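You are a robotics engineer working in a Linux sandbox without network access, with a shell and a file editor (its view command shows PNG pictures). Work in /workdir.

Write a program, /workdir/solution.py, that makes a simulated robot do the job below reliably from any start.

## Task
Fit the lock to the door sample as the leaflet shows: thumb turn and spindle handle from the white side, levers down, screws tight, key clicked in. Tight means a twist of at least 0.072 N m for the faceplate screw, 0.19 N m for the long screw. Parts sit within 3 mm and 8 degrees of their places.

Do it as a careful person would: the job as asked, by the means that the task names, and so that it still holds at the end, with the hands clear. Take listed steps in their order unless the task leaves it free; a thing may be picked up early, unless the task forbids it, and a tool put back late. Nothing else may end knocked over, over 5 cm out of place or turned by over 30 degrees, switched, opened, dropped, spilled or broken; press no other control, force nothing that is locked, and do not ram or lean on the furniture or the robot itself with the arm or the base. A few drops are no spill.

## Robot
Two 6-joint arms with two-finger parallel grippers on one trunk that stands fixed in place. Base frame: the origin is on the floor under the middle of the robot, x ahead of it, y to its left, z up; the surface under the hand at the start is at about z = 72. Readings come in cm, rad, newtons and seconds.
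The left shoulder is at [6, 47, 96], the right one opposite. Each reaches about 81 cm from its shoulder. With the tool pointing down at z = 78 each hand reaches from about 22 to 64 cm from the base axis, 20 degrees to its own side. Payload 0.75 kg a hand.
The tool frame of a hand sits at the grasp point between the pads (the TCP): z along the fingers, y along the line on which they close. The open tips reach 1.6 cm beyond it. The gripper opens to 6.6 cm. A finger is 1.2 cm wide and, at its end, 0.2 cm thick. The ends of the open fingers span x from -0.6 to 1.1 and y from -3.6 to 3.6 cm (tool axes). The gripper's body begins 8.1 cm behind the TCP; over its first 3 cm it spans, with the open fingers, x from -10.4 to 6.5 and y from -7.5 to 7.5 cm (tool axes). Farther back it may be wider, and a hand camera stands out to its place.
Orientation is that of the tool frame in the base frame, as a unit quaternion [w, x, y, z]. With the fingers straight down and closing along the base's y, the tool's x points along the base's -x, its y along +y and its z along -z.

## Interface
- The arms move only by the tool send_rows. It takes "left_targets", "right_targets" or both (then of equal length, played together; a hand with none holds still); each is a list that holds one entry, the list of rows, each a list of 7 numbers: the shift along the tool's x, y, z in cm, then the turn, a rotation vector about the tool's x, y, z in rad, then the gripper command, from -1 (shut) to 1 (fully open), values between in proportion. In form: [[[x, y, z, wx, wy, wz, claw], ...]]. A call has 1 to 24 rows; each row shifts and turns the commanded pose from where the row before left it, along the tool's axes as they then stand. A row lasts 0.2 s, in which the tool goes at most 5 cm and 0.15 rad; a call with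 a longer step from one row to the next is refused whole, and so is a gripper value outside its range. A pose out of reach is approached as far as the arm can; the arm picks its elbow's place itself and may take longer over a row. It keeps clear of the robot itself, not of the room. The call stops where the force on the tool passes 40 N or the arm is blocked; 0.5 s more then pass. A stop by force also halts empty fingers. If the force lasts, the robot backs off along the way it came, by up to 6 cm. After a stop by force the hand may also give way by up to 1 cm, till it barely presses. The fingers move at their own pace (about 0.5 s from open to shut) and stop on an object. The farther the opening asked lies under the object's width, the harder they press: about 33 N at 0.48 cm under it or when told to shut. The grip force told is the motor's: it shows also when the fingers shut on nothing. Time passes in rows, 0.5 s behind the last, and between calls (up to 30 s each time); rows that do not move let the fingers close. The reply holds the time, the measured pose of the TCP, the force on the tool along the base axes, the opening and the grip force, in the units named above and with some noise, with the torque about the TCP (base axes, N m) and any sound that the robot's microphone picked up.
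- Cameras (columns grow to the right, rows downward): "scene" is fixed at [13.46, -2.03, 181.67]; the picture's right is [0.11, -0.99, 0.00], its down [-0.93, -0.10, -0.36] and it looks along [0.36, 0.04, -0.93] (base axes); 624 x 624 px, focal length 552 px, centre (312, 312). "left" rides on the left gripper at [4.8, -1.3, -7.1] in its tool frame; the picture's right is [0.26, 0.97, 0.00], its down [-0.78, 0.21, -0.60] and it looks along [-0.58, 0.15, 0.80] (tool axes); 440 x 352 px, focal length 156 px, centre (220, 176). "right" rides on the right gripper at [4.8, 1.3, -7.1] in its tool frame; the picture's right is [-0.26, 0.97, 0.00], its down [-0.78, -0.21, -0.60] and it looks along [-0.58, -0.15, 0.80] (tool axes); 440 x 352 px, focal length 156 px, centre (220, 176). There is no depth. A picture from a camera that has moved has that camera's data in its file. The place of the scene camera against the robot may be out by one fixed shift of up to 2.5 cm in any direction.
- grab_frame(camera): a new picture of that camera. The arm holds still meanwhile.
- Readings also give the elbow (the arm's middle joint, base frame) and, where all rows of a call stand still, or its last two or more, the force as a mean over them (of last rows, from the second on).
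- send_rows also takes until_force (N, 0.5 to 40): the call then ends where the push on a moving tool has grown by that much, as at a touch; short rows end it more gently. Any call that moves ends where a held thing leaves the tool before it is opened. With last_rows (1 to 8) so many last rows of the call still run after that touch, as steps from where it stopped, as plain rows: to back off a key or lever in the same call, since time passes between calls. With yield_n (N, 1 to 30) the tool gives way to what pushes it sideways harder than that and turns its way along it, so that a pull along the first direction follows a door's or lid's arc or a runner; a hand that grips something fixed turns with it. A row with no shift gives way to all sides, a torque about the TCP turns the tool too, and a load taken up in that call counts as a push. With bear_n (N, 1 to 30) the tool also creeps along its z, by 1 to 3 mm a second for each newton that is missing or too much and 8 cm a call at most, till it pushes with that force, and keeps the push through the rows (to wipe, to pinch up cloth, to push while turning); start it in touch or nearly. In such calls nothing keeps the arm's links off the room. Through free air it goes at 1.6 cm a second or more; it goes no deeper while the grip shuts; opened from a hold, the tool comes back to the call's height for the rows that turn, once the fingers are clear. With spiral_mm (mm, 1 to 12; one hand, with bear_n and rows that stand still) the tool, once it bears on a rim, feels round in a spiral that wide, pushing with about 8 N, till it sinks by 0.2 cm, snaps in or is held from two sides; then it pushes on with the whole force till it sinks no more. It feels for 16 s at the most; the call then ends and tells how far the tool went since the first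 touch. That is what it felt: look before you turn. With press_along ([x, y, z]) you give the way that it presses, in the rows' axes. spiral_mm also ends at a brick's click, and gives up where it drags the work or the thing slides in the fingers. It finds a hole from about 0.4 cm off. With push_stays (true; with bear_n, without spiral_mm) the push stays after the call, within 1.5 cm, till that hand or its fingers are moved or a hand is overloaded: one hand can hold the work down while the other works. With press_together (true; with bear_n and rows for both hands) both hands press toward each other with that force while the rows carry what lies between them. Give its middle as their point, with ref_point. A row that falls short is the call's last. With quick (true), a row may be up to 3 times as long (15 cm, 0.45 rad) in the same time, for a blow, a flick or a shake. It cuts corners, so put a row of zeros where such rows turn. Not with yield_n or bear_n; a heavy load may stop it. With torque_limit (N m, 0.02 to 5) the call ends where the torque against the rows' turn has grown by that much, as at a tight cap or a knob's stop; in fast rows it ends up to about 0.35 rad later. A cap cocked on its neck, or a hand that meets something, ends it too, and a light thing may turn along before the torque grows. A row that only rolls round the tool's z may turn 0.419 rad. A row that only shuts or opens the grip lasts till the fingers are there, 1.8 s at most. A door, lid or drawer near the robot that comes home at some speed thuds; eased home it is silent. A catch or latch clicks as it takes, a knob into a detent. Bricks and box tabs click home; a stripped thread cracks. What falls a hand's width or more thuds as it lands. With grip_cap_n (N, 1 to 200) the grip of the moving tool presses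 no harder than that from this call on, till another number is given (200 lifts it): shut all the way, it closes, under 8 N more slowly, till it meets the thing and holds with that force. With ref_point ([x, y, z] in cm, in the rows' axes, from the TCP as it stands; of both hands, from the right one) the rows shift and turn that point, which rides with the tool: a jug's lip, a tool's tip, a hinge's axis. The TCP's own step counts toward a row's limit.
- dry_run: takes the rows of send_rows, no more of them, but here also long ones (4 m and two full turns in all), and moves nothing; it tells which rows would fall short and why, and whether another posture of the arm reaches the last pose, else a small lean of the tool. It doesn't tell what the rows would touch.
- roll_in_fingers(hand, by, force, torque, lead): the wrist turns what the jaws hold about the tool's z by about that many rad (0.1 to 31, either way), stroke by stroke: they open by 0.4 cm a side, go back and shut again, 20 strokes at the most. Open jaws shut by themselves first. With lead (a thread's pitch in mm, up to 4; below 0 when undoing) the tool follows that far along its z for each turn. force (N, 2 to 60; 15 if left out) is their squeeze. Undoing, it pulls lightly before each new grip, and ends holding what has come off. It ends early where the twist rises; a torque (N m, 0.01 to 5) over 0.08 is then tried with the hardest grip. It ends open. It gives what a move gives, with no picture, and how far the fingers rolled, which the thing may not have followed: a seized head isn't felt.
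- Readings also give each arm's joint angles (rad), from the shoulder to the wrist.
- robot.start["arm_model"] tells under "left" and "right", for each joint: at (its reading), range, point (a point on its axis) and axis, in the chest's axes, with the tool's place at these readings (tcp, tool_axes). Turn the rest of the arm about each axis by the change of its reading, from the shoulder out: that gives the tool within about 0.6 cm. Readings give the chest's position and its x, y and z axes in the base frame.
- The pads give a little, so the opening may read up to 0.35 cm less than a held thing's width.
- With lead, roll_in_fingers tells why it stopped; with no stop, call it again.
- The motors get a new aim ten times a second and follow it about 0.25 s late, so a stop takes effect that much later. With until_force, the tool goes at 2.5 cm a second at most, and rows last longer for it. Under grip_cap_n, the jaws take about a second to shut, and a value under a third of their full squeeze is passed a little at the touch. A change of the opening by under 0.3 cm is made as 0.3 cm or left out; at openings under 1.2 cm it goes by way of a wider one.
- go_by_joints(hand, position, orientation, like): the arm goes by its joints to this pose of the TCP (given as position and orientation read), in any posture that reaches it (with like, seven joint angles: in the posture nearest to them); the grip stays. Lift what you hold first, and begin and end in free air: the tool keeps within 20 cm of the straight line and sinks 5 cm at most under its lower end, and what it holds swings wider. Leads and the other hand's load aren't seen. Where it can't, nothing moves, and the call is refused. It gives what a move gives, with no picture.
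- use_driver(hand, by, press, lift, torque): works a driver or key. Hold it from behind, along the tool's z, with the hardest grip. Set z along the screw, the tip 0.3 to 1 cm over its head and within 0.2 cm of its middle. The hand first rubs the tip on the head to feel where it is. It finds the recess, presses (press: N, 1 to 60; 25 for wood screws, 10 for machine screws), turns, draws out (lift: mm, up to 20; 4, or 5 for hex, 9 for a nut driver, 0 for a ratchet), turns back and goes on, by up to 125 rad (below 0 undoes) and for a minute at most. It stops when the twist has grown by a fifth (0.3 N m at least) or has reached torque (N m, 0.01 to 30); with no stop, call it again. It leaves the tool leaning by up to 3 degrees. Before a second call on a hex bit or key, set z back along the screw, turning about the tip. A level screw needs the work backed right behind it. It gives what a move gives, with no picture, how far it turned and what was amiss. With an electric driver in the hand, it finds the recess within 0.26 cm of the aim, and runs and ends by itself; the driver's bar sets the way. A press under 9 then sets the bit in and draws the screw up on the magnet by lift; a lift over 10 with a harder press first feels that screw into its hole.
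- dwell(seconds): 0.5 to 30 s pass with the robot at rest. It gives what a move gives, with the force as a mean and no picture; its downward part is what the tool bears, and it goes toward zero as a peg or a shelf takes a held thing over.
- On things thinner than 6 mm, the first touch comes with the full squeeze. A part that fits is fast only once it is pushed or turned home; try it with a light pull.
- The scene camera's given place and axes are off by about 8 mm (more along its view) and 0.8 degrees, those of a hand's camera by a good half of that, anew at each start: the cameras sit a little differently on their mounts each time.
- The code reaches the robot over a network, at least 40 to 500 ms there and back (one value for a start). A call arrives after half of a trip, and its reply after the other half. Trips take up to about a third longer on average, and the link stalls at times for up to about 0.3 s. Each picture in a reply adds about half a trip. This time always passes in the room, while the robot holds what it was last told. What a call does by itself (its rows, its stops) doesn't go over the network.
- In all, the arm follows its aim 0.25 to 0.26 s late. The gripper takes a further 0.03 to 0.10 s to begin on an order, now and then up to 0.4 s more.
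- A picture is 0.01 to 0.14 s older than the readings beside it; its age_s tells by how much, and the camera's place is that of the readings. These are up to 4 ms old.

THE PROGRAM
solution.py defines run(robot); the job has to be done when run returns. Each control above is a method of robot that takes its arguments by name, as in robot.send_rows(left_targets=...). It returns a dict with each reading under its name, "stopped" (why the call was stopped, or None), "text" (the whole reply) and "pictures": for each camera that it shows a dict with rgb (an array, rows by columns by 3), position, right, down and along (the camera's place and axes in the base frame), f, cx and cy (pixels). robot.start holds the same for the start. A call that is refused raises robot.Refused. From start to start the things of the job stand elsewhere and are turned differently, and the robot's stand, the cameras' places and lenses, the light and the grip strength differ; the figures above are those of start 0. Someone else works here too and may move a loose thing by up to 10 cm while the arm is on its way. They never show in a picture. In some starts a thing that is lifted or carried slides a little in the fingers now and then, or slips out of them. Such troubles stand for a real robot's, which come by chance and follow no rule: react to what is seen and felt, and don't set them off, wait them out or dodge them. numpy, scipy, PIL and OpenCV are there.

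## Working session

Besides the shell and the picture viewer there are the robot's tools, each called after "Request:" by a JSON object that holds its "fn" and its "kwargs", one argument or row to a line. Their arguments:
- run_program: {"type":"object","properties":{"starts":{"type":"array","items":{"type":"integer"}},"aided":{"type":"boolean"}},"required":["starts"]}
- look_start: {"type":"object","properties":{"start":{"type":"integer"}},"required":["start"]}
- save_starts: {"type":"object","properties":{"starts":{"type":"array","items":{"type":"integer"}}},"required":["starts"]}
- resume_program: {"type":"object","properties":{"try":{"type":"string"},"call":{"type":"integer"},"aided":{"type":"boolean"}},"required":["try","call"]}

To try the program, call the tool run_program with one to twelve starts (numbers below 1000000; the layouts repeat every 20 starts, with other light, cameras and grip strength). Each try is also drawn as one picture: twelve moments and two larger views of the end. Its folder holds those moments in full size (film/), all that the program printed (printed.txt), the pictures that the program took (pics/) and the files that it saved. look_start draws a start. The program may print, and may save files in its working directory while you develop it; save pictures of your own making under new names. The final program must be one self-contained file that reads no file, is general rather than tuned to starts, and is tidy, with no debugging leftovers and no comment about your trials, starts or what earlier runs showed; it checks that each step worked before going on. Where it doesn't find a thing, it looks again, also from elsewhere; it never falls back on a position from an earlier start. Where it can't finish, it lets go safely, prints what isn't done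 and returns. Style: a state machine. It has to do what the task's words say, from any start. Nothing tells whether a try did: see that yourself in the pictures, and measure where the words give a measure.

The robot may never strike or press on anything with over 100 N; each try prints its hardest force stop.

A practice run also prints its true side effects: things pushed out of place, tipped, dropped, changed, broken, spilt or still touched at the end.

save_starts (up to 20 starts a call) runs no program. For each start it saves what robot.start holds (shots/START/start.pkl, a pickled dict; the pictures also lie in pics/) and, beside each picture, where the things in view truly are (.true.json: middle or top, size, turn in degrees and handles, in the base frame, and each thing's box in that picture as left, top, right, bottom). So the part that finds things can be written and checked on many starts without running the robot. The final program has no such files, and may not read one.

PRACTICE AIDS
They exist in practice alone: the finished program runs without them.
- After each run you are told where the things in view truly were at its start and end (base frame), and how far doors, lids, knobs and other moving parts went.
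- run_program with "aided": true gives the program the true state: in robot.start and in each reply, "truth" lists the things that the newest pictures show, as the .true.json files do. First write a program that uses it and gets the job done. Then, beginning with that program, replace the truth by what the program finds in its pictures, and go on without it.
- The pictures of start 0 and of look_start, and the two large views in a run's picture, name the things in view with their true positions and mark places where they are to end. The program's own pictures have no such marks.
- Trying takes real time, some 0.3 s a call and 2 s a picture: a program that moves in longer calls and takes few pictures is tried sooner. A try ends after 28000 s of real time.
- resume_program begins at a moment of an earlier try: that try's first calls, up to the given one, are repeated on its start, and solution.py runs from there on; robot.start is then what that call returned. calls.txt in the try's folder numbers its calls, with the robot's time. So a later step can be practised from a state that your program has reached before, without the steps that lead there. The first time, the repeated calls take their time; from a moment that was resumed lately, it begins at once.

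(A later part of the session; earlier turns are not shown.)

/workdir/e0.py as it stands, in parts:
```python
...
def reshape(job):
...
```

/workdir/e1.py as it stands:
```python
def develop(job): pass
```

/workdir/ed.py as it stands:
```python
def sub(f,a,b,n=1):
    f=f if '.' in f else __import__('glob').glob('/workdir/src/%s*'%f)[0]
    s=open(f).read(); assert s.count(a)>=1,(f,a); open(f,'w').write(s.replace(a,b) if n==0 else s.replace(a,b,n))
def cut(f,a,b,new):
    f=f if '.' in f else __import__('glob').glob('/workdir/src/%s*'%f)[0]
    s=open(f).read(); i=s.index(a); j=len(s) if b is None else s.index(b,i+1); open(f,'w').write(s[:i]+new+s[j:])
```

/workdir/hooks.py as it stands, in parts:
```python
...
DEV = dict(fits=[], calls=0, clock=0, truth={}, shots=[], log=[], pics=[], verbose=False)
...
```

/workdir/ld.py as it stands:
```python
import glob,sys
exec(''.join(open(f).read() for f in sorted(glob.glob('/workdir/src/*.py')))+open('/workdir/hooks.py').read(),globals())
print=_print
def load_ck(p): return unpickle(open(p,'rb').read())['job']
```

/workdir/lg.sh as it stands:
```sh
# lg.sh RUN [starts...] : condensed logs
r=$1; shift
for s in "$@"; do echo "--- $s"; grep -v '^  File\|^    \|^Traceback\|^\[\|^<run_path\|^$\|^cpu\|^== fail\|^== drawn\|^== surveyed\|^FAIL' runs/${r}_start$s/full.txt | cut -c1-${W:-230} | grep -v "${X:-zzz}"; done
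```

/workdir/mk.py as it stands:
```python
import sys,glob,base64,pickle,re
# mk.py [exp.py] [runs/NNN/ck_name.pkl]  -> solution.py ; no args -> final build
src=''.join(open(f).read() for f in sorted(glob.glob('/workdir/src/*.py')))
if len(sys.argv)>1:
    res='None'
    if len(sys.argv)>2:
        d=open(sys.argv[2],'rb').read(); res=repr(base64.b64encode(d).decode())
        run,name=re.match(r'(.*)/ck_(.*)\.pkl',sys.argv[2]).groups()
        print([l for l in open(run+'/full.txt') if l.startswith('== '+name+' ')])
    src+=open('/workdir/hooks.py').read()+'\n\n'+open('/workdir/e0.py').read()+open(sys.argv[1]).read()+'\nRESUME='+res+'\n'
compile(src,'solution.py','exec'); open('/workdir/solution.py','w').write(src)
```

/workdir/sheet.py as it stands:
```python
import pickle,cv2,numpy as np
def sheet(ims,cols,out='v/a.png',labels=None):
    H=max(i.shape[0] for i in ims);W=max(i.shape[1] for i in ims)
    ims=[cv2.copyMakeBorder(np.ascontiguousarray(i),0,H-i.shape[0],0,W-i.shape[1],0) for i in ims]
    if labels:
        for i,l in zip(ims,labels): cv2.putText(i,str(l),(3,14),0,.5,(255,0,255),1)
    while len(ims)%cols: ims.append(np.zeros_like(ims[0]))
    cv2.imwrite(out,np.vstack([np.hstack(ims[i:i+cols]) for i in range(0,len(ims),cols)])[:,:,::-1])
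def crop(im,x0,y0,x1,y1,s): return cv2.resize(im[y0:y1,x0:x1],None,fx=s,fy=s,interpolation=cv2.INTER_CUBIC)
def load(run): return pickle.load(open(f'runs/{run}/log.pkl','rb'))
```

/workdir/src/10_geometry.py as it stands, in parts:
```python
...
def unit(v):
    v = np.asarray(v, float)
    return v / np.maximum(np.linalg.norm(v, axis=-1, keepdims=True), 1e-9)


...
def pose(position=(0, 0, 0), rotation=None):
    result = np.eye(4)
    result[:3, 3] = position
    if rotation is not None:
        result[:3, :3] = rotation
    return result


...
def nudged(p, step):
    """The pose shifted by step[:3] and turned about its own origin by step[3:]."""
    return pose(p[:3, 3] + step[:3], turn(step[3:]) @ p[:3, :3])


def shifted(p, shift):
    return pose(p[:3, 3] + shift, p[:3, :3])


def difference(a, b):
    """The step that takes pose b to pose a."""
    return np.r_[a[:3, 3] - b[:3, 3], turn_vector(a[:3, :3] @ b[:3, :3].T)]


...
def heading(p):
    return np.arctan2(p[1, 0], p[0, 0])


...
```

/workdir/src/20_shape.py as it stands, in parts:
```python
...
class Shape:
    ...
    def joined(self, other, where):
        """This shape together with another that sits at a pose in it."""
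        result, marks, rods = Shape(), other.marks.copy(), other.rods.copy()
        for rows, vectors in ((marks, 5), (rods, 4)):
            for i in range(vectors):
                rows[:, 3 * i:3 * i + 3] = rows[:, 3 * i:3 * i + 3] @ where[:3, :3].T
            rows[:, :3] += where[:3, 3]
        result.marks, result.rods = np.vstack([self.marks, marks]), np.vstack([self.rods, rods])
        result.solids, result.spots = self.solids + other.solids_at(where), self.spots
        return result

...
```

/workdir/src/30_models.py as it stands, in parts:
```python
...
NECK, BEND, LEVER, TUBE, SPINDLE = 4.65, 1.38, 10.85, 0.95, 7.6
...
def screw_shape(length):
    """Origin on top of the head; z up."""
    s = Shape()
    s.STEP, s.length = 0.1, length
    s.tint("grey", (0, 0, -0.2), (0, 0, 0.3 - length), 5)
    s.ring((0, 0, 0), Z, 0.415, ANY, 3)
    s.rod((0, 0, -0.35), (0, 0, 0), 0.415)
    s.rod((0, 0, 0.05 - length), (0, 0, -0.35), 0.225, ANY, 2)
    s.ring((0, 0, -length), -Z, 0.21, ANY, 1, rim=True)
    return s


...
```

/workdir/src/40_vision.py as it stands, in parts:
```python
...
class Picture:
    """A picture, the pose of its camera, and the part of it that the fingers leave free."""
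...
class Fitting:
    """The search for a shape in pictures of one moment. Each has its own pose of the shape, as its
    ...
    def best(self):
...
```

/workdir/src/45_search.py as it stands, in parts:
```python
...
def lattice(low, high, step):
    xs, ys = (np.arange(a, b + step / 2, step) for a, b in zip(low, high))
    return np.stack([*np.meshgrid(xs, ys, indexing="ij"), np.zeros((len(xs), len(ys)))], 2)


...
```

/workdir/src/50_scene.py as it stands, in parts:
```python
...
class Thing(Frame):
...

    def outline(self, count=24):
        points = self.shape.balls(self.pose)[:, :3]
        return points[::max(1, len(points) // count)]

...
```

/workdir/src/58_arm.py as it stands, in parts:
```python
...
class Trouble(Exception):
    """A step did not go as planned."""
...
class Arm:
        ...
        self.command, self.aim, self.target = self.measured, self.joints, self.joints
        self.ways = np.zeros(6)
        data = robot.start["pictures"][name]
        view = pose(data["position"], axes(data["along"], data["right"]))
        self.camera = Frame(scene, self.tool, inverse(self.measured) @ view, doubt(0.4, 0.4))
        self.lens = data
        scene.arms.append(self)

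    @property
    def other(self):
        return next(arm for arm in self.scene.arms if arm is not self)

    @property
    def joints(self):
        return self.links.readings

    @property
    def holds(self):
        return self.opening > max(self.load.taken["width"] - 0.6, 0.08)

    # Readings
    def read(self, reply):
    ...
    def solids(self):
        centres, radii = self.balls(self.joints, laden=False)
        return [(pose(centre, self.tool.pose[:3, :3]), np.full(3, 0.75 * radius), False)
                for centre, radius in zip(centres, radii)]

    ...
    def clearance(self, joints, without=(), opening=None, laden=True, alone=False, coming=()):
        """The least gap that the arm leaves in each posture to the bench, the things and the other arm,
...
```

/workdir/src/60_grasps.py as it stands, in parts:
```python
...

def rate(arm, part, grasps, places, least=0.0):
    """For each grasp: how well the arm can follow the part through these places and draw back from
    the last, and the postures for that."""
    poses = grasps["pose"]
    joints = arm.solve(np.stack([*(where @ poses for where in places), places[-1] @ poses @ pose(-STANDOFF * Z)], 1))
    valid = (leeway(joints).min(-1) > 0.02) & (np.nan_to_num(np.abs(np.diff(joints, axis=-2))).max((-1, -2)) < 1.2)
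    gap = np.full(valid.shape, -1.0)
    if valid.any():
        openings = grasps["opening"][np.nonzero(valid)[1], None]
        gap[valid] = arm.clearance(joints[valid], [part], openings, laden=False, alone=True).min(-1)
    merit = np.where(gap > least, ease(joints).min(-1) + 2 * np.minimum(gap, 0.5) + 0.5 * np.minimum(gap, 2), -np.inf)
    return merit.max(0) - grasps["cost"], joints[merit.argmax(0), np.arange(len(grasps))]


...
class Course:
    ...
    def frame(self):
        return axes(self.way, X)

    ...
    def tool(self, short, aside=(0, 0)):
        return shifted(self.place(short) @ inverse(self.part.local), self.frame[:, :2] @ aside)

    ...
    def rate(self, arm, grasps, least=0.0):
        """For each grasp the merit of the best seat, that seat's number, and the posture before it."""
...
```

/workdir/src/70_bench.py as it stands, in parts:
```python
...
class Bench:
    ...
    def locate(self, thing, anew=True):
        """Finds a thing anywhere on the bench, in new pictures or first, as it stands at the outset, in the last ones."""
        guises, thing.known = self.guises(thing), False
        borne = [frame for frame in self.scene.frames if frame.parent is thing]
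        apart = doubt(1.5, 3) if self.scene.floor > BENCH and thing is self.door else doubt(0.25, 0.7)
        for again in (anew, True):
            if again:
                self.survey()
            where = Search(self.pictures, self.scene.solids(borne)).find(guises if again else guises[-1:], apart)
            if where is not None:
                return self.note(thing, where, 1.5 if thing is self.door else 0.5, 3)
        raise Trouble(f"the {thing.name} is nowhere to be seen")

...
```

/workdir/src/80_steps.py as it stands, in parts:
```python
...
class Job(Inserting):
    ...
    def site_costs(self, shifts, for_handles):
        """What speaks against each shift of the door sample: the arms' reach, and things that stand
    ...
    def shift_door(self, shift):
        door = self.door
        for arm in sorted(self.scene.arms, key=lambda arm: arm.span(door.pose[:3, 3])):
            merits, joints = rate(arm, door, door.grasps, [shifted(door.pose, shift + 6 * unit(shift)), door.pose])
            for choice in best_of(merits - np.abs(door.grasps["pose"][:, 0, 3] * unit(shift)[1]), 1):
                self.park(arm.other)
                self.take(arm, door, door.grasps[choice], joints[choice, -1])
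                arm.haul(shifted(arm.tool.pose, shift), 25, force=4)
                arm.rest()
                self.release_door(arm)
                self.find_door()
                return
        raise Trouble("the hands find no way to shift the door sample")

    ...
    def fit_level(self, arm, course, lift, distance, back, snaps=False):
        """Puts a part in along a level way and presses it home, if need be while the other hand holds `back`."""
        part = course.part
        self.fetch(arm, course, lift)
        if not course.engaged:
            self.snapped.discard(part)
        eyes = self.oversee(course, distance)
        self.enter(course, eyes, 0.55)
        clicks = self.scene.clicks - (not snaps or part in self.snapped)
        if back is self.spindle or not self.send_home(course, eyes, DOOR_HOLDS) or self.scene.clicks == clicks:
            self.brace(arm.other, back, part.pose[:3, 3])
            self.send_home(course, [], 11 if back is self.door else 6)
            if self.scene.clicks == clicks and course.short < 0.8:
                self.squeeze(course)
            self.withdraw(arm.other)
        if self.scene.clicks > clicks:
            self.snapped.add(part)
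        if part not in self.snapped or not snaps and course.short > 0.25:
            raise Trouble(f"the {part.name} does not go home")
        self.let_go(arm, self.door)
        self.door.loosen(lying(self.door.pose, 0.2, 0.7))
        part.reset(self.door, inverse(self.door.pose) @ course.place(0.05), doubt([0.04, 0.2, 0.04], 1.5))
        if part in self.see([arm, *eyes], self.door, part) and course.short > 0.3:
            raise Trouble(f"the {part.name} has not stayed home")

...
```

```bash
cd /workdir && cat > t_d.py <<'E'
from ld import *
j=load_ck('runs/078_start96/ck_ROOM_FOR_LEVERS.pkl')
print(j.door.pose[:3,3], j.door_place)
shifts = lattice((-16, -8), (16, 8), 1).reshape(-1, 3)
away = j.door.pose[:3, 3] + shifts - j.door_place
shifts = shifts[(np.abs(away[:, :2] - (-5.5, 0)) < (10, 8.5)).all(1) | ~shifts.any(1)]
c=j.site_costs(shifts,True)
for k in np.argsort(c)[:8]: print(shifts[k],c[k])
print('zero',c[~shifts.any(1)])
shift=shifts[c.argmin()]
for f in j.scene.frames:
    if isinstance(f,Thing) and f.known: print(f.name,f.pose[:3,3],np.degrees(heading(f.pose)).round())
door=j.door
for arm in j.scene.arms:
    for pl in ([door.pose],[shifted(door.pose,shift),door.pose],[shifted(door.pose,shift+6*unit(shift)),door.pose]):
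        m,q=rate(arm,door,door.grasps,pl); print(arm.name,np.isfinite(m).sum(),m.max())
E
python3 t_d.py; sed -n 605,615p runs/078_start96/calls.txt | cut -c1-400
```

```text
[48.92  5.39 71.98] [62.43  5.24 72.  ]
[ 9. -2.  0.] 93.47953205639048
[ 9. -1.  0.] 94.87388145966044
[9. 0. 0.] 103.83951244629607
[9. 1. 0.] 113.70227591304591
[ 8. -2.  0.] 120.52663771441652
[10. -1.  0.] 130.19763914010537
[10. -2.  0.] 130.45748039219416
[9. 2. 0.] 130.48650915448184
zero [242.46]
door sample [48.92  5.39 71.98] 1.0
lock [49.    5.45 90.52] 1.0
cylinder [45.45  5.26 85.47] 1.0
key [ 60.62 -19.44  74.41] 16.0
driver [ 61.96 -34.52  72.62] 49.0
near screw [38.82  5.18 90.89] 1.0
far screw [59.04  5.64 90.86] 1.0
long screw [43.76  5.35 90.88] 1.0
spindle handle [47.76 40.55 72.95] 61.0
socket handle [45.01 -7.02 72.96] -119.0
screw stand [ 46.55 -26.25  76.54] 37.0
leaflet [87.13 40.47 71.99] -2.0
tool block [ 61.97 -34.58  72.03] 31.0
holder [53.95 23.85 72.01] -8.0
rest [71.3 35.2 72. ] 16.0
rest [ 60.62 -19.44  72.01] 16.0
left 62 6.191439895396743
left 0 -inf
left 0 -inf
right 32 5.69489599290388
right 0 -inf
right 0 -inf
605 1536.0 s grab_frame
606 1538.3 s send_rows
607 1539.8 s send_rows
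608 1541.8 s send_rows
609 1543.3 s send_rows
610 1545.1 s send_rows
611 1546.7 s send_rows
612 1548.1 s send_rows
613 1549.3 s go_by_joints
```

View /workdir/runs/078_start96/film.png

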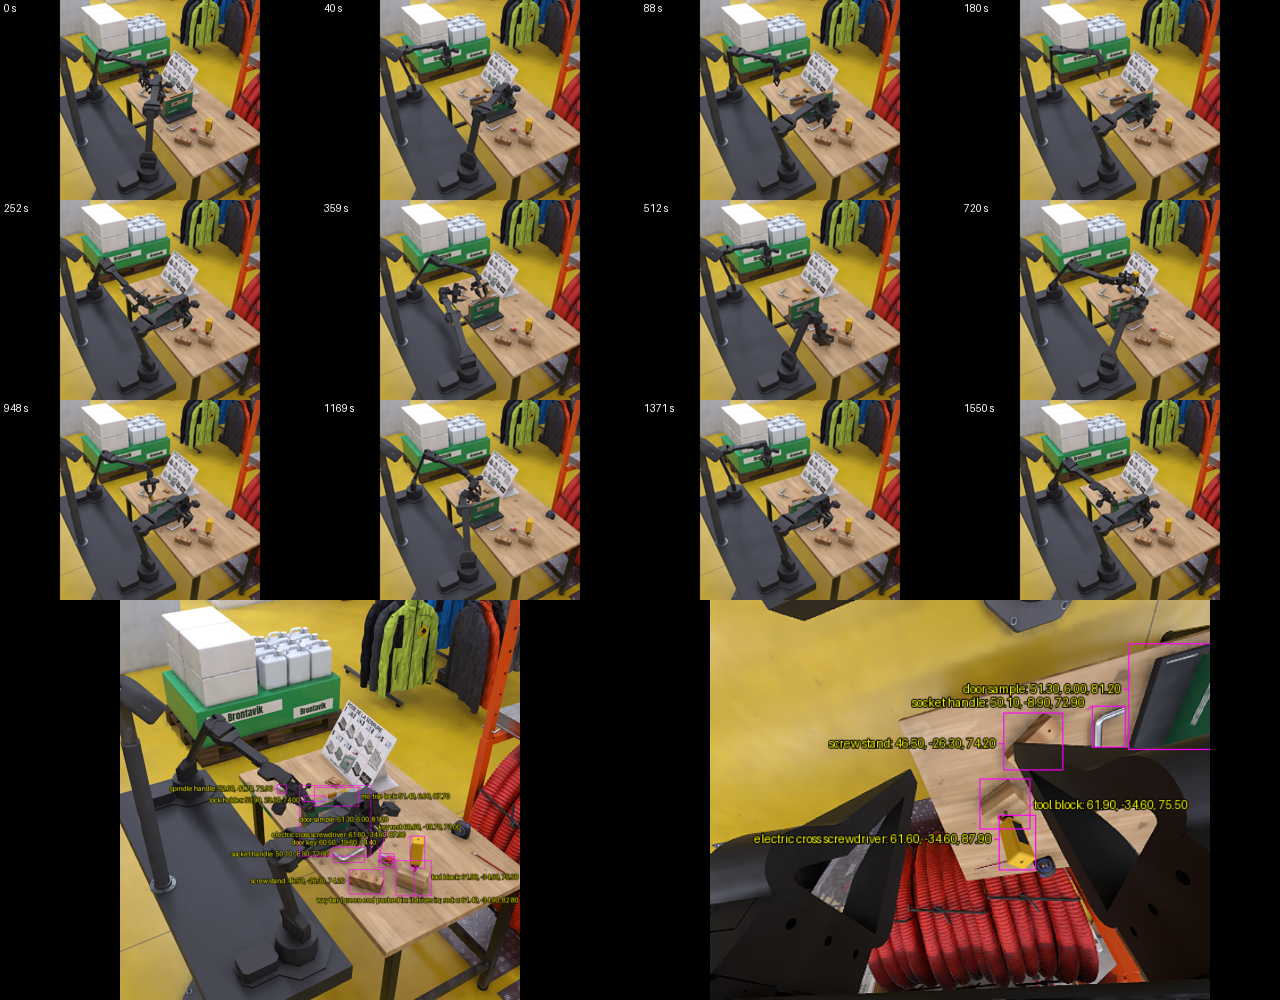

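```bash
cd /workdir && cat fs.py && python3 fs.py 78_94 269 270 273 274 278 279 310 311 312 313 314 315 316; grep -n LEAST src/*.py; sed -n '/== CYLINDER/,/== SET_LONG/p' runs/078_start96/full.txt | cut -c1-200; sed -n '/== SET_FAR/,/== DRIVE_FAR/p' runs/078_start81/full.txt | cut -c1-200
```

```text
import sys,glob,cv2
from sheet import sheet
run=glob.glob('runs/%03d*'%int(sys.argv[1].split('_')[0])+('start'+sys.argv[1].split('_')[1] if '_' in sys.argv[1] else ''))[0]; ims=[]
for a in sys.argv[2:]:
    if a.replace('-','').isdigit():
        r=[int(x) for x in a.split('-')]; ims+=[run+'/fits/%03d.jpg'%i for i in range(r[0],r[-1]+1)]
    else: ims+=sorted(glob.glob(run+'/'+a))
sheet([cv2.imread(f)[:,:,::-1] for f in ims],min(3,len(ims)))
src/20_shape.py:15:    LEAST = 0.5     # the share of its edges that a picture must show
src/30_models.py:17:    s.LEAST = 0.58
src/50_scene.py:130:            if shift.support > max(fit.support + rarity, thing.shape.LEAST):
src/50_scene.py:133:        seen = fit.support >= thing.shape.LEAST and fit.extent >= 8
== CYLINDER  call 342  t=879.9  cpu 172
 took l cylinder w3.22 -50/58d q[-0.   1.1  0.8  0.5  0.9 -1.5]
  fit140 c353 l cylinder 0.45/42 [0.46 0.15 -0.06 | 1.7 -0.9 3.8] chi 2.0 UNSEEN
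 TROUBLE c353 the cylinder has slipped < check_hold pick fetch fit_level fit_cylinder
Could not put the cylinder in from the white side: the cylinder has slipped
 TROUBLE c359 the right arm finds no place to look from < vantage watch regain recover
 regain True
 took r cylinder w3.22 85/13u q[0.8 0.5 1.8 2.1 0.7 0.8]
 took l cylinder w3.13 -34/23u q[ 0.9  0.   2.3  0.7 -0.4  1.8]
 enter [ 0.05  0.05 -0.3 ] [-0.02  0.04  0.64] -90/35u
 slide 4.87@1(0,-0) 4.11@0(-0,0) 3.26@0(0,0) 2.45@0(0,-0) 1.68@0(0,-0) 1.00@0(0,-0) 0.36@0(-0,-0)
 press 0.01@2(0,0) -0.02@3(0,0) -0.01@5(0,0) -0.02@7(1,0)
  fit168 c429 lr cylinder 0.53/28 [-0.01 -0.11 0.09 | -2.8 0.2 0.1] chi 0.8 SHIFT(0.40)
 seat [0.1  0.21 0.14] []
 final [ 0.01  0.05 -0.02]
== SET_LONG  call 434  t=1097.0  cpu 218
== SET_FAR  call 179  t=391.3  cpu 111
 took r far screw w0.79 99/30d q[-0.1  0.8  1.7  1.   1.3 -2.5]
  fit78 c199 rl far screw 0.49/157 [0.01 -0.00 0.01 | -0.2 0.4 -0.0] chi 1.1 UNSEEN
 TROUBLE c199 the far screw has slipped < check_hold glance creep enter set_screw
Could not set the far faceplate screw: the far screw has slipped
 haul left -0.10
 regain True
 enter [ 0.11  0.08 -0.26] [0.08 0.1  0.24] 92/29d
 haul left -0.02
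== DRIVE_FAR  call 230  t=529.4  cpu 168
```

View /workdir/v/a.png

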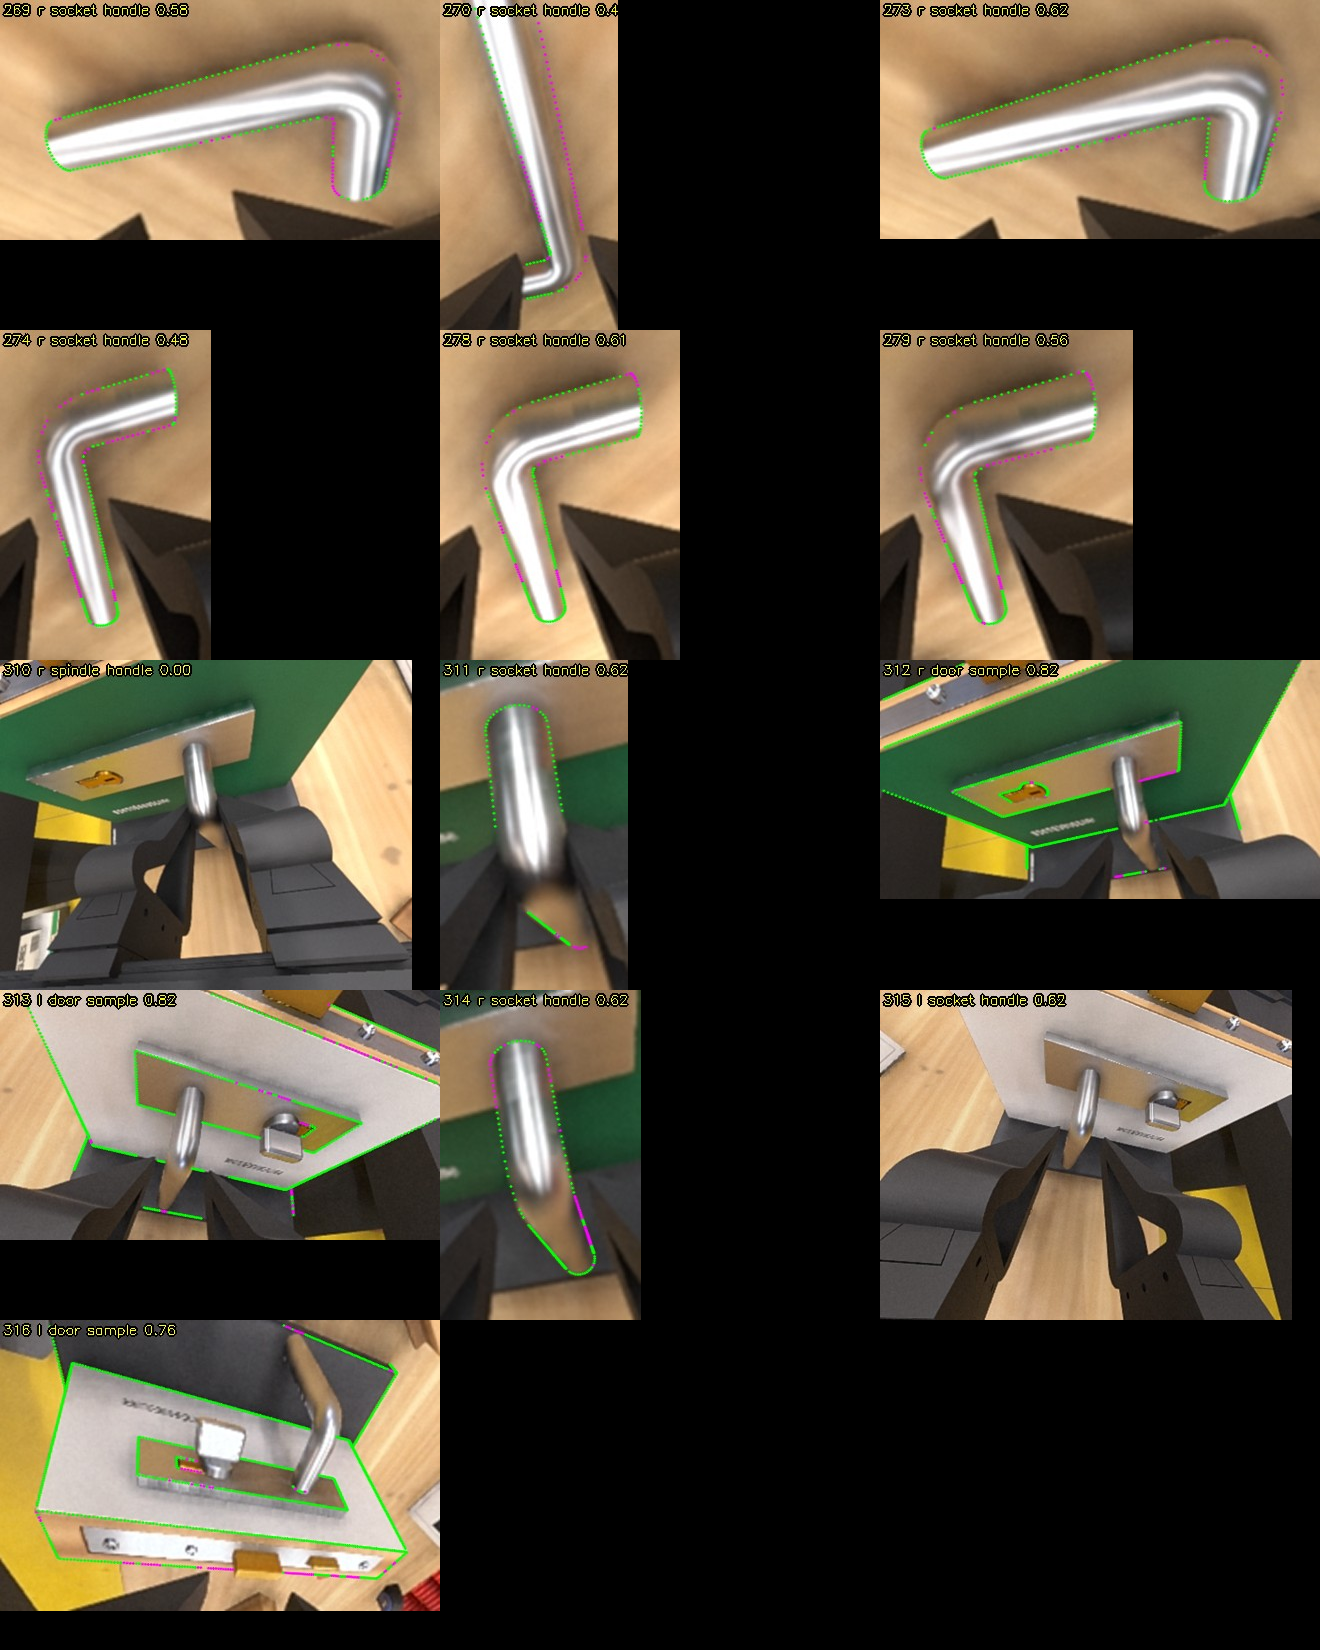

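```bash
cd /workdir && cat > t_l.py <<'E'
from ld import *
import collections
rng=np.random.default_rng(0)
R=collections.defaultdict(lambda:([],[]))
for r in ['078_start81','078_start94','078_start96','078_start98']:
    j=load_ck('runs/%s/ck_LOCK.pkl'%r); shapes={f.name:f.shape for f in j.scene.frames if isinstance(f,Thing)}
    P=pickle.load(open('runs/%s/fits.pkl'%r,'rb')); G=collections.defaultdict(list)
    for p in P: G[p['group']].append(p)
    for g,ps in G.items():
        n=ps[0]['name']
        if n in('fingers','door sample'): continue
        k=n.split()[-1]
        R[k][0].append(ps[0]['support'])
        if rng.random()<.5: continue
        pics=[]
        for p in ps:
            q=Picture(dict(rgb=cv2.imdecode(p['rgb'],1),f=p['f'],cx=220,cy=176),p['camera']); q.free=np.unpackbits(p['free'])[:352*440].reshape(352,440).astype(bool); pics.append(q)
        d=unit(rng.normal(size=3)*[1,1,.3])*rng.uniform(2,4)
        guess=nudged(ps[0]['guess'],np.r_[d,rng.normal(size=3)*.2])
        f=Fitting(pics,[p['solids'] for p in ps],shapes[n],guess,ps[0]['spread']).best()
        if f.extent>=8: R[k][1].append((f.support,f.extent))
for k,(a,b) in R.items():
    a=np.array(a); a=a[a>0]; b=np.array(b)
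    print(k,len(a),np.sort(a)[:8].round(2),'med %.2f'%np.median(a),'| wrong',len(b),' '.join('%.2f/%.0f'%tuple(x) for x in b[np.argsort(-b[:,0])][:8]))
E
OMP_NUM_THREADS=1 python3 t_l.py
```

```text
lock 87 [0.63 0.64 0.65 0.67 0.67 0.67 0.69 0.71] med 0.80 | wrong 41 0.32/235 0.32/497 0.32/111 0.27/286 0.25/484 0.24/258 0.22/383 0.22/341
stand 12 [0.59 0.59 0.6  0.65 0.68 0.68 0.73 0.76] med 0.70 | wrong 7 0.40/33 0.34/35 0.18/30 0.09/43 0.05/38 0.04/31 0.03/36
screw 118 [0.47 0.49 0.51 0.51 0.53 0.54 0.56 0.57] med 0.74 | wrong 53 0.68/11 0.57/64 0.48/16 0.45/259 0.42/90 0.37/53 0.35/79 0.34/46
driver 97 [0.61 0.63 0.65 0.65 0.65 0.66 0.66 0.66] med 0.75 | wrong 53 0.41/189 0.39/120 0.36/155 0.34/63 0.31/69 0.27/28 0.27/68 0.27/114
block 16 [0.55 0.58 0.64 0.64 0.66 0.68 0.68 0.69] med 0.69 | wrong 12 0.14/18 0.14/12 0.10/31 0.08/36 0.06/48 0.03/39 0.03/52 0.03/39
cylinder 48 [0.3  0.3  0.45 0.46 0.46 0.5  0.5  0.51] med 0.69 | wrong 23 0.32/121 0.25/352 0.23/109 0.22/157 0.21/96 0.21/230 0.19/105 0.19/161
handle 109 [0.4  0.48 0.52 0.55 0.55 0.56 0.56 0.57] med 0.70 | wrong 44 0.45/87 0.39/63 0.38/275 0.36/99 0.35/75 0.32/144 0.32/114 0.32/237
key 42 [0.57 0.58 0.64 0.67 0.67 0.69 0.7  0.71] med 0.76 | wrong 24 0.55/131 0.37/104 0.34/39 0.33/121 0.18/112 0.18/20 0.13/107 0.11/54
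```

```bash
cd /workdir && python3 - <<'E'
from ed import *
sub('30',"""    s = Shape()
    s.STEP = 0.12
""","""    s = Shape()
    s.STEP, s.LEAST = 0.12, 0.38
""")
sub('30',"s.STEP, s.length = 0.1, length","s.STEP, s.LEAST, s.length = 0.1, 0.45, length")
sub('30',"""    s = Shape()
    path = [(0, NECK""","""    s = Shape()
    s.LEAST = 0.45
    path = [(0, NECK""")
sub('60',"def rate(arm, part, grasps, places, least=0.0):","def rate(arm, part, grasps, places, least=0.0, without=()):")
sub('60',"arm.clearance(joints[valid], [part], openings,","arm.clearance(joints[valid], [part, *without], openings,")
sub('50',"""    def outline(self, count=24):""","""    @property
    def borne(self):
        return [frame for frame in self.scene.frames if frame.parent is self]

    def outline(self, count=24):""")
sub('70',"""        borne = [frame for frame in self.scene.frames if frame.parent is thing]
""","")
sub('70',"self.scene.solids(borne)","self.scene.solids(thing.borne)")
sub('80',"""            merits, joints = rate(arm, door, door.grasps, [shifted(door.pose, shift + 6 * unit(shift)), door.pose])
""","""            places = [shifted(door.pose, shift + 6 * unit(shift)), door.pose]
            merits, joints = rate(arm, door, door.grasps, places, without=door.borne)
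            merits = np.minimum(merits, rate(arm, door, door.grasps, [door.pose])[0])
""")
sub('80',"and course.short > 0.3:\n            raise Trouble(f\"the {part.name} has not stayed home\")","and course.short > (0.8 if snaps else 0.3):\n            raise Trouble(f\"the {part.name} has not stayed home\")")
s=open('hooks.py').read()
s+='''
_haul = Arm.haul
def _h(self, goal, *a, **k):
    if self.load is None or self.load.name != 'door sample': return _haul(self, goal, *a, **k)
    L = []; DEV['each'] = lambda arm: L.append('%s~%.0f/F%.0f' % (np.round(difference(goal, arm.tool.pose)[:3], 1).tolist(), np.linalg.norm(arm.command[:3, 3] - arm.measured[:3, 3]), np.linalg.norm(arm.force)))
    try: return _haul(self, goal, *a, **k)
    finally: DEV['each'] = None; print(' hauling', ' '.join(L).replace(', ', ','))
Arm.haul = _h
'''
open('hooks.py','w').write(s)
E
python3 mk.py e1.py runs/078_start96/ck_ROOM_FOR_LEVERS.pkl
```

```text
['== ROOM_FOR_LEVERS  call 523  t=1313.8  cpu 255\n']
```

Request:
{"fn": "resume_program", "kwargs": {
  "try": "078_start96",
  "call": 523
}}

```text
start 96: the program ran to its end; ended at 1888 s after 220 calls; force stops 0; side effects: wj door is still touched; picture: runs/079_start96/film.png
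truly, at the start (base frame, cm): mortise lock middle [53.9, 23.6, 77.5], turned -98.0 degrees; lock cylinder middle [70.4, 36.3, 74.5], turned -141.0 degrees; spindle handle middle [52.6, 41.7, 72.9], turned 29.0 degrees; socket handle middle [50.1, -8.9, 72.9], turned 9.0 degrees; door key middle [60.5, -19.6, 74.4], turned -74.0 degrees; lock holder middle [53.9, 23.6, 74.0], turned -98.0 degrees; door sample middle [62.0, 5.0, 81.2], turned -90.0 degrees; screw stand middle [46.5, -26.3, 74.2], turned -54.0 degrees; electric cross screwdriver middle [61.8, -34.7, 87.9], turned -59.0 degrees; key rest middle [60.6, -19.7, 73.0], turned -74.0 degrees; way bar (green end pushed in: it drives in; red: o middle [61.4, -34.9, 82.8], slid to 0.5 (shut -0.5, open 0.5)
truly, at the end (base frame, cm): mortise lock middle [57.9, 3.4, 87.7], turned -88.0 degrees; lock cylinder middle [53.9, 4.7, 85.4], turned -89.0 degrees; socket handle middle [50.1, -8.9, 72.9], turned 9.0 degrees; door key middle [60.5, -19.6, 74.4], turned -74.0 degrees; door sample middle [57.8, 3.4, 81.2], turned -88.0 degrees; lock holder middle [53.9, 23.6, 74.0], turned -98.0 degrees; key rest middle [60.6, -19.7, 73.0], turned -74.0 degrees; screw stand middle [46.5, -26.3, 74.2], turned -53.0 degrees; electric cross screwdriver middle [61.6, -34.6, 87.9], turned -41.0 degrees; way bar (green end pushed in: it drives in; red: o middle [61.4, -34.9, 82.8], slid to 0.5 (shut -0.5, open 0.5); cylinder rest middle [71.1, 35.5, 73.0], turned -74.0 degrees; tool block middle [61.9, -34.6, 75.5], turned -59.0 degrees
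truly, parts that move: way bar (green end pushed in: it drives in; red: o slides from -5 (shut) to 5 (open) mm: 5 at the start, 5 to 5 on the way, 5 at the end; electric cross screwdriver shaft turns from 0 (shut) to 360 (open) degrees: -6927.2 at the start, -6927.2 to -6927.2 on the way, -6927.2 at the end
c643 Could not snap the socket handle on: the hands find no way to take the socket handle
c657 Could not snap the socket handle on: the hands find no way to take the socket handle
c670 Could not snap the socket handle on: the hands find no way to take the socket handle
c682 Could not snap the socket handle on: the hands find no way to take the socket handle
c694 Could not snap the socket handle on: the hands find no way to take the socket handle
c706 Could not snap the socket handle on: the hands find no way to take the socket handle
c718 Could not snap the socket handle on: the hands find no way to take the socket handle
c743 Not done: snap the socket handle on; click the key in; slide the door sample back; take the hands clear
```

```bash
cd /workdir && W=700 X='^Could\|  fit' bash lg.sh 079 96; cat t_a.py t_b.py; cat src/55_kinematics.py
```

```text
--- 96
 took l door sample w3.88 1/30d q[ 1.1  0.6  1.6 -1.3  1.   2.1]
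 hauling [8.9,-1.8,0.0]~3/F28 [8.7,-1.7,0.0]~4/F28 [8.2,-1.6,0.1]~5/F20 [7.7,-1.5,0.1]~5/F24 [7.0,-1.5,0.1]~6/F24 [6.1,-1.6,0.1]~6/F21 [5.3,-1.4,0.1]~6/F27 [4.4,-1.2,0.1]~5/F24 [3.6,-1.1,0.1]~5/F25 [2.8,-0.9,0.1]~5/F27 [2.1,-0.7,0.1]~5/F27 [1.3,-0.4,0.1]~5/F27 [0.7,-0.3,0.1]~5/F29 [0.0,-0.1,0.1]~5/F27
 haul left 0.03
 noted door sample [57.9  3.5 72. ] 1
 shifted [ 9. -2.] -> [57.77  3.58]
== SPINDLE  call 557  t=1397.7  cpu 6
 took l spindle handle w1.80 103/90d q[ 0.   0.6  1.8 -0.   0.7  0.6]
 took r spindle handle w1.55 101/28u q[0.8 0.8 1.1 1.2 0.9 0.5]
 took l spindle handle w1.71 -117/20u q[0.6 0.7 1.1 1.2 1.4 0.9]
 enter [ 0.03  0.01 -0.3 ] [0.3  0.06 0.1 ] -87/35u
 enter [ 0.14  0.08 -0.34] [-0.02  0.03  0.55] -87/35u
 slide 6.49@0(-2,-0) 5.67@0(1,-0) 4.87@0(-0,-1) 4.18@0(0,0) 3.48@0(-0,1) 2.78@0(-0,0) 2.07@0(-0,1) 1.43@0(-0,0) 0.67@0(1,-1) 0.06@0(0,-0)
 press -0.00@2(1,-0) -0.01@3(1,-1) -0.05@5(1,-3) -0.05@6(1,-3)
 seat [-0.04 -0.13  0.06] []
 final [ 0.1   0.36 -0.2 ]
== SOCKET  call 641  t=1574.2  cpu 38
 TROUBLE c643 the hands find no way to take the socket handle < first_grasp pick fetch fit_level fit_socket
 TROUBLE c657 the hands find no way to take the socket handle < first_grasp pick fetch fit_level fit_socket
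 TROUBLE c670 the hands find no way to take the socket handle < first_grasp pick fetch fit_level fit_socket
 TROUBLE c682 the hands find no way to take the socket handle < first_grasp pick fetch fit_level fit_socket
 TROUBLE c694 the hands find no way to take the socket handle < first_grasp pick fetch fit_level fit_socket
 TROUBLE c706 the hands find no way to take the socket handle < first_grasp pick fetch fit_level fit_socket
 TROUBLE c718 the hands find no way to take the socket handle < first_grasp pick fetch fit_level fit_socket
 took l door sample w3.88 2/30d q[ 1.   0.8  1.2 -1.3  0.9  1.8]
  [742] stopped in row 4 (left hand): the arm was blocked; the commanded pose is now the measured one
 TROUBLE c743 stopped in row 4 (left hand): the arm was blocked; the commanded pose is now the measured one < send follow lean haul shift_door return_door give_up
 hauling [2.8,1.0,0.0]~4/F29 [2.8,1.1,0.1]~7/F23
Not done: snap the socket handle on; click the key in; slide the door sample back; take the hands clear
== END  call 743  t=1887.8  cpu 59
from t_b import *
for n in (1,2,4,7,13,14,16,18):
    b=make(n); z=np.zeros((1,3)); out=[n,b.door_place[:2].round(),b.moves[:]]; b.moves.clear(); d=b.door
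    def fl(arm,c,*a,**k):
        m=c.rate(arm,c.part.grasps)[0]; out.append('%s %.1f/%d'%(c.part.name[:3],m.max(),np.isfinite(m).sum()))
        if c.part in b.rests: b.rests[c.part][0].hand_to(None)
        c.part.reset(d,inverse(d.pose)@c.place(0),doubt(0,0))
    b.fit_level=fl; b.rests[b.lock][0].hand_to(None); b.lock.reset(d,pose(DOOR_TOP*Z),doubt(0,0)); b.fit_cylinder()
    b.site_door(True); out+=[b.moves]
    S=b.scene.solids([d,b.spindle]); out+=['gap %.1f %.1f'%tuple(gaps(place(d.pose,[(SPINDLE_X,y,3.4) for y in ys]),TUBE,S) for ys in(np.arange(7.6,18.7),np.arange(-12.6,-7))),'wr %.1f %.1f'%tuple(a.span(place(d.pose,(SPINDLE_X,-22.6*a.sense,0))) for a in b.scene.arms)]
    b.fit_spindle(); b.fit_socket(); b.fit_key(); print(*out)
from ld import *
from lay import LAY
class R:
    def __init__(s,n): s.start=pickle.load(open('shots/%d/start.pkl'%n,'rb'))
NAMES = {'door': 'door sample', 'lock': 'mortise lock', 'cylinder': 'lock cylinder', 'key': 'door key', 'driver': 'electric cross screwdriver', 'stand': 'screw stand', 'spindle': 'spindle handle', 'socket': 'socket handle','leaflet':'leaflet'}
import ld; Scene.sight=ld._sight
def desc(where,g):
    a=(where@g)[:3,2]; return '%4.0f/%2.0f%s'%(np.degrees(np.arctan2(a[1],a[0])),np.degrees(np.arcsin(-a[2])),'u' if (where@g)[2,0]>0 else 'd')
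def make(n):
    b=Job(R(n)); DEV['truth']=T=dict(LAY[n]); T.setdefault('cylinder rest',dict(yaw=T['lock cylinder']['yaw']+67))
    b.scene.floor=BENCH
    for a,nm in NAMES.items():
        if nm in T: b.note(getattr(b,a),true_pose(nm),.3,2)
    b.moves=[]
    def sd(shift): b.door.local=shifted(b.door.local,shift); b.moves.append(shift[:2])
    b.shift_door=sd; b.site_door(False); return b
if __name__=='__main__':
  for n in range(20):
    t0=time.time(); b=make(n); z=np.zeros((1,3)); out=[n,b.door_place[:2].round(),b.moves[:],b.site_costs(z,False)]; b.moves.clear()
    for p in (b.lock,b.cylinder): b.rests[p][0].hand_to(None); p.known=False
    b.site_door(True); print(*out,b.moves,b.site_costs(z,True),round(time.time()-t0,1))


# ----------------------------------------------------------------------------
# Kinematics of one arm, for whole arrays of postures at once.
# ----------------------------------------------------------------------------

UPPER_ARM, FOREARM, HAND = np.array([6.0, 0.0, 30.0]), 30.0, 19.98
TOOL_AXES = np.array([[0, 0, 1.0], [0, 1, 0], [-1, 0, 0]])
LOWEST = np.array([-2.9, -1.6, 0.36, -2.95, -1.74, -2.95])
HIGHEST = np.array([2.9, 1.15, 2.75, 2.95, 1.9, 2.95])


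def spin(axis, angles):
    """Rotations about one of the three axes."""
    result = np.zeros(np.shape(angles) + (3, 3))
    i, j = (axis + 1) % 3, (axis + 2) % 3
    result[..., axis, axis] = 1
    result[..., i, i] = result[..., j, j] = np.cos(angles)
    result[..., j, i] = np.sin(angles)
    result[..., i, j] = -result[..., j, i]
    return result


def chain(sense, joints):
    """Tool pose against the shoulder, and each joint's axis and pivot. The left arm's sense is -1."""
    waist, shoulder, elbow, roll, pitch, twist = np.moveaxis(np.asarray(joints, float), -1, 0)
    base = spin(2, sense * waist)
    upper = base @ spin(1, shoulder)
    fore = upper @ spin(1, elbow - np.pi / 2) @ spin(0, sense * roll)
    hand = fore @ spin(1, pitch) @ spin(0, sense * twist)
    bend = upper @ UPPER_ARM
    wrist = bend + FOREARM * fore[..., 0]
    tool = np.zeros(base.shape[:-2] + (4, 4))
    tool[..., :3, :3], tool[..., :3, 3], tool[..., 3, 3] = hand @ TOOL_AXES, wrist + HAND * hand[..., 0], 1
    pivots = np.stack([0 * bend, 0 * bend, bend, wrist, wrist, wrist], -2)
    return tool, np.stack([sense * base[..., 2], base[..., 1], base[..., 1],
                           sense * fore[..., 0], fore[..., 1], sense * hand[..., 0]], -2), pivots


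def jacobian(sense, joints):
    tool, directions, pivots = chain(sense, joints)
    return np.vstack([np.cross(directions, tool[:3, 3] - pivots).T, directions.T])


def postures(sense, tool):
    """The two sets of joint angles, wrist bent either way, for tool poses; NaN where out of reach."""
    x, y, z = np.moveaxis(tool[..., :3, 3] - HAND * tool[..., :3, 2], -1, 0)
    upper, lean = np.linalg.norm(UPPER_ARM), np.arctan2(UPPER_ARM[0], UPPER_ARM[2])
    cosine = (x * x + y * y + z * z - upper ** 2 - FOREARM ** 2) / (2 * upper * FOREARM)
    bend = np.arccos(np.where(np.abs(cosine) <= 1, cosine, np.nan))
    rise = np.arctan2(z, np.hypot(x, y)) + np.arctan2(FOREARM * np.sin(bend), upper + FOREARM * np.cos(bend))
    waist, shoulder, elbow = np.arctan2(y, x), np.pi / 2 - lean - rise, bend + lean
    wrist = np.swapaxes(spin(2, waist) @ spin(1, shoulder + elbow - np.pi / 2), -1, -2) @ tool[..., :3, :3] @ TOOL_AXES.T
    return np.array([np.stack([sense * waist, shoulder, elbow,
                               sense * np.arctan2(way * wrist[..., 1, 0], -way * wrist[..., 2, 0]),
                               way * np.arccos(np.clip(wrist[..., 0, 0], -1, 1)),
                               sense * np.arctan2(way * wrist[..., 0, 1], way * wrist[..., 0, 2])], -1)
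                     for way in (1, -1)])


def leeway(joints):
    """How far the joints are from their nearest limit; below zero beyond it or out of reach."""
    return np.nan_to_num(np.minimum(joints - LOWEST, HIGHEST - joints).min(-1), nan=-1.0)


def ease(joints):
    """A merit for postures that are far from the limits, the straight wrist and a twisted forearm."""
    return (8 * np.minimum(leeway(joints), 0.35) + 4 * np.minimum(np.abs(joints[..., 4]), 0.4)
            - 0.15 * np.abs(joints[..., 3]) - 0.1 * np.abs(joints[..., 5]))


def gaps(centres, radii, solids):
    """The least gap between sets of balls and the solids."""
    if not solids:
        return np.full(centres.shape[:-2], np.inf)
    frames = np.array([solid[0] for solid in solids], np.float32)
    halves = np.array([solid[1] for solid in solids], np.float32)
    local = centres.astype(np.float32) @ np.concatenate(frames[:, :3, :3], 1)
    local = local.reshape(centres.shape[:-1] + (len(solids), 3)) - np.einsum("si,sij->sj", frames[:, :3, 3], frames[:, :3, :3])
    beyond = np.abs(local) - halves
    distance = np.sqrt((np.maximum(beyond, 0) ** 2).sum(-1)) + np.minimum(beyond.max(-1), 0)
    return (distance.min(-1) - radii).min(-1)
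```

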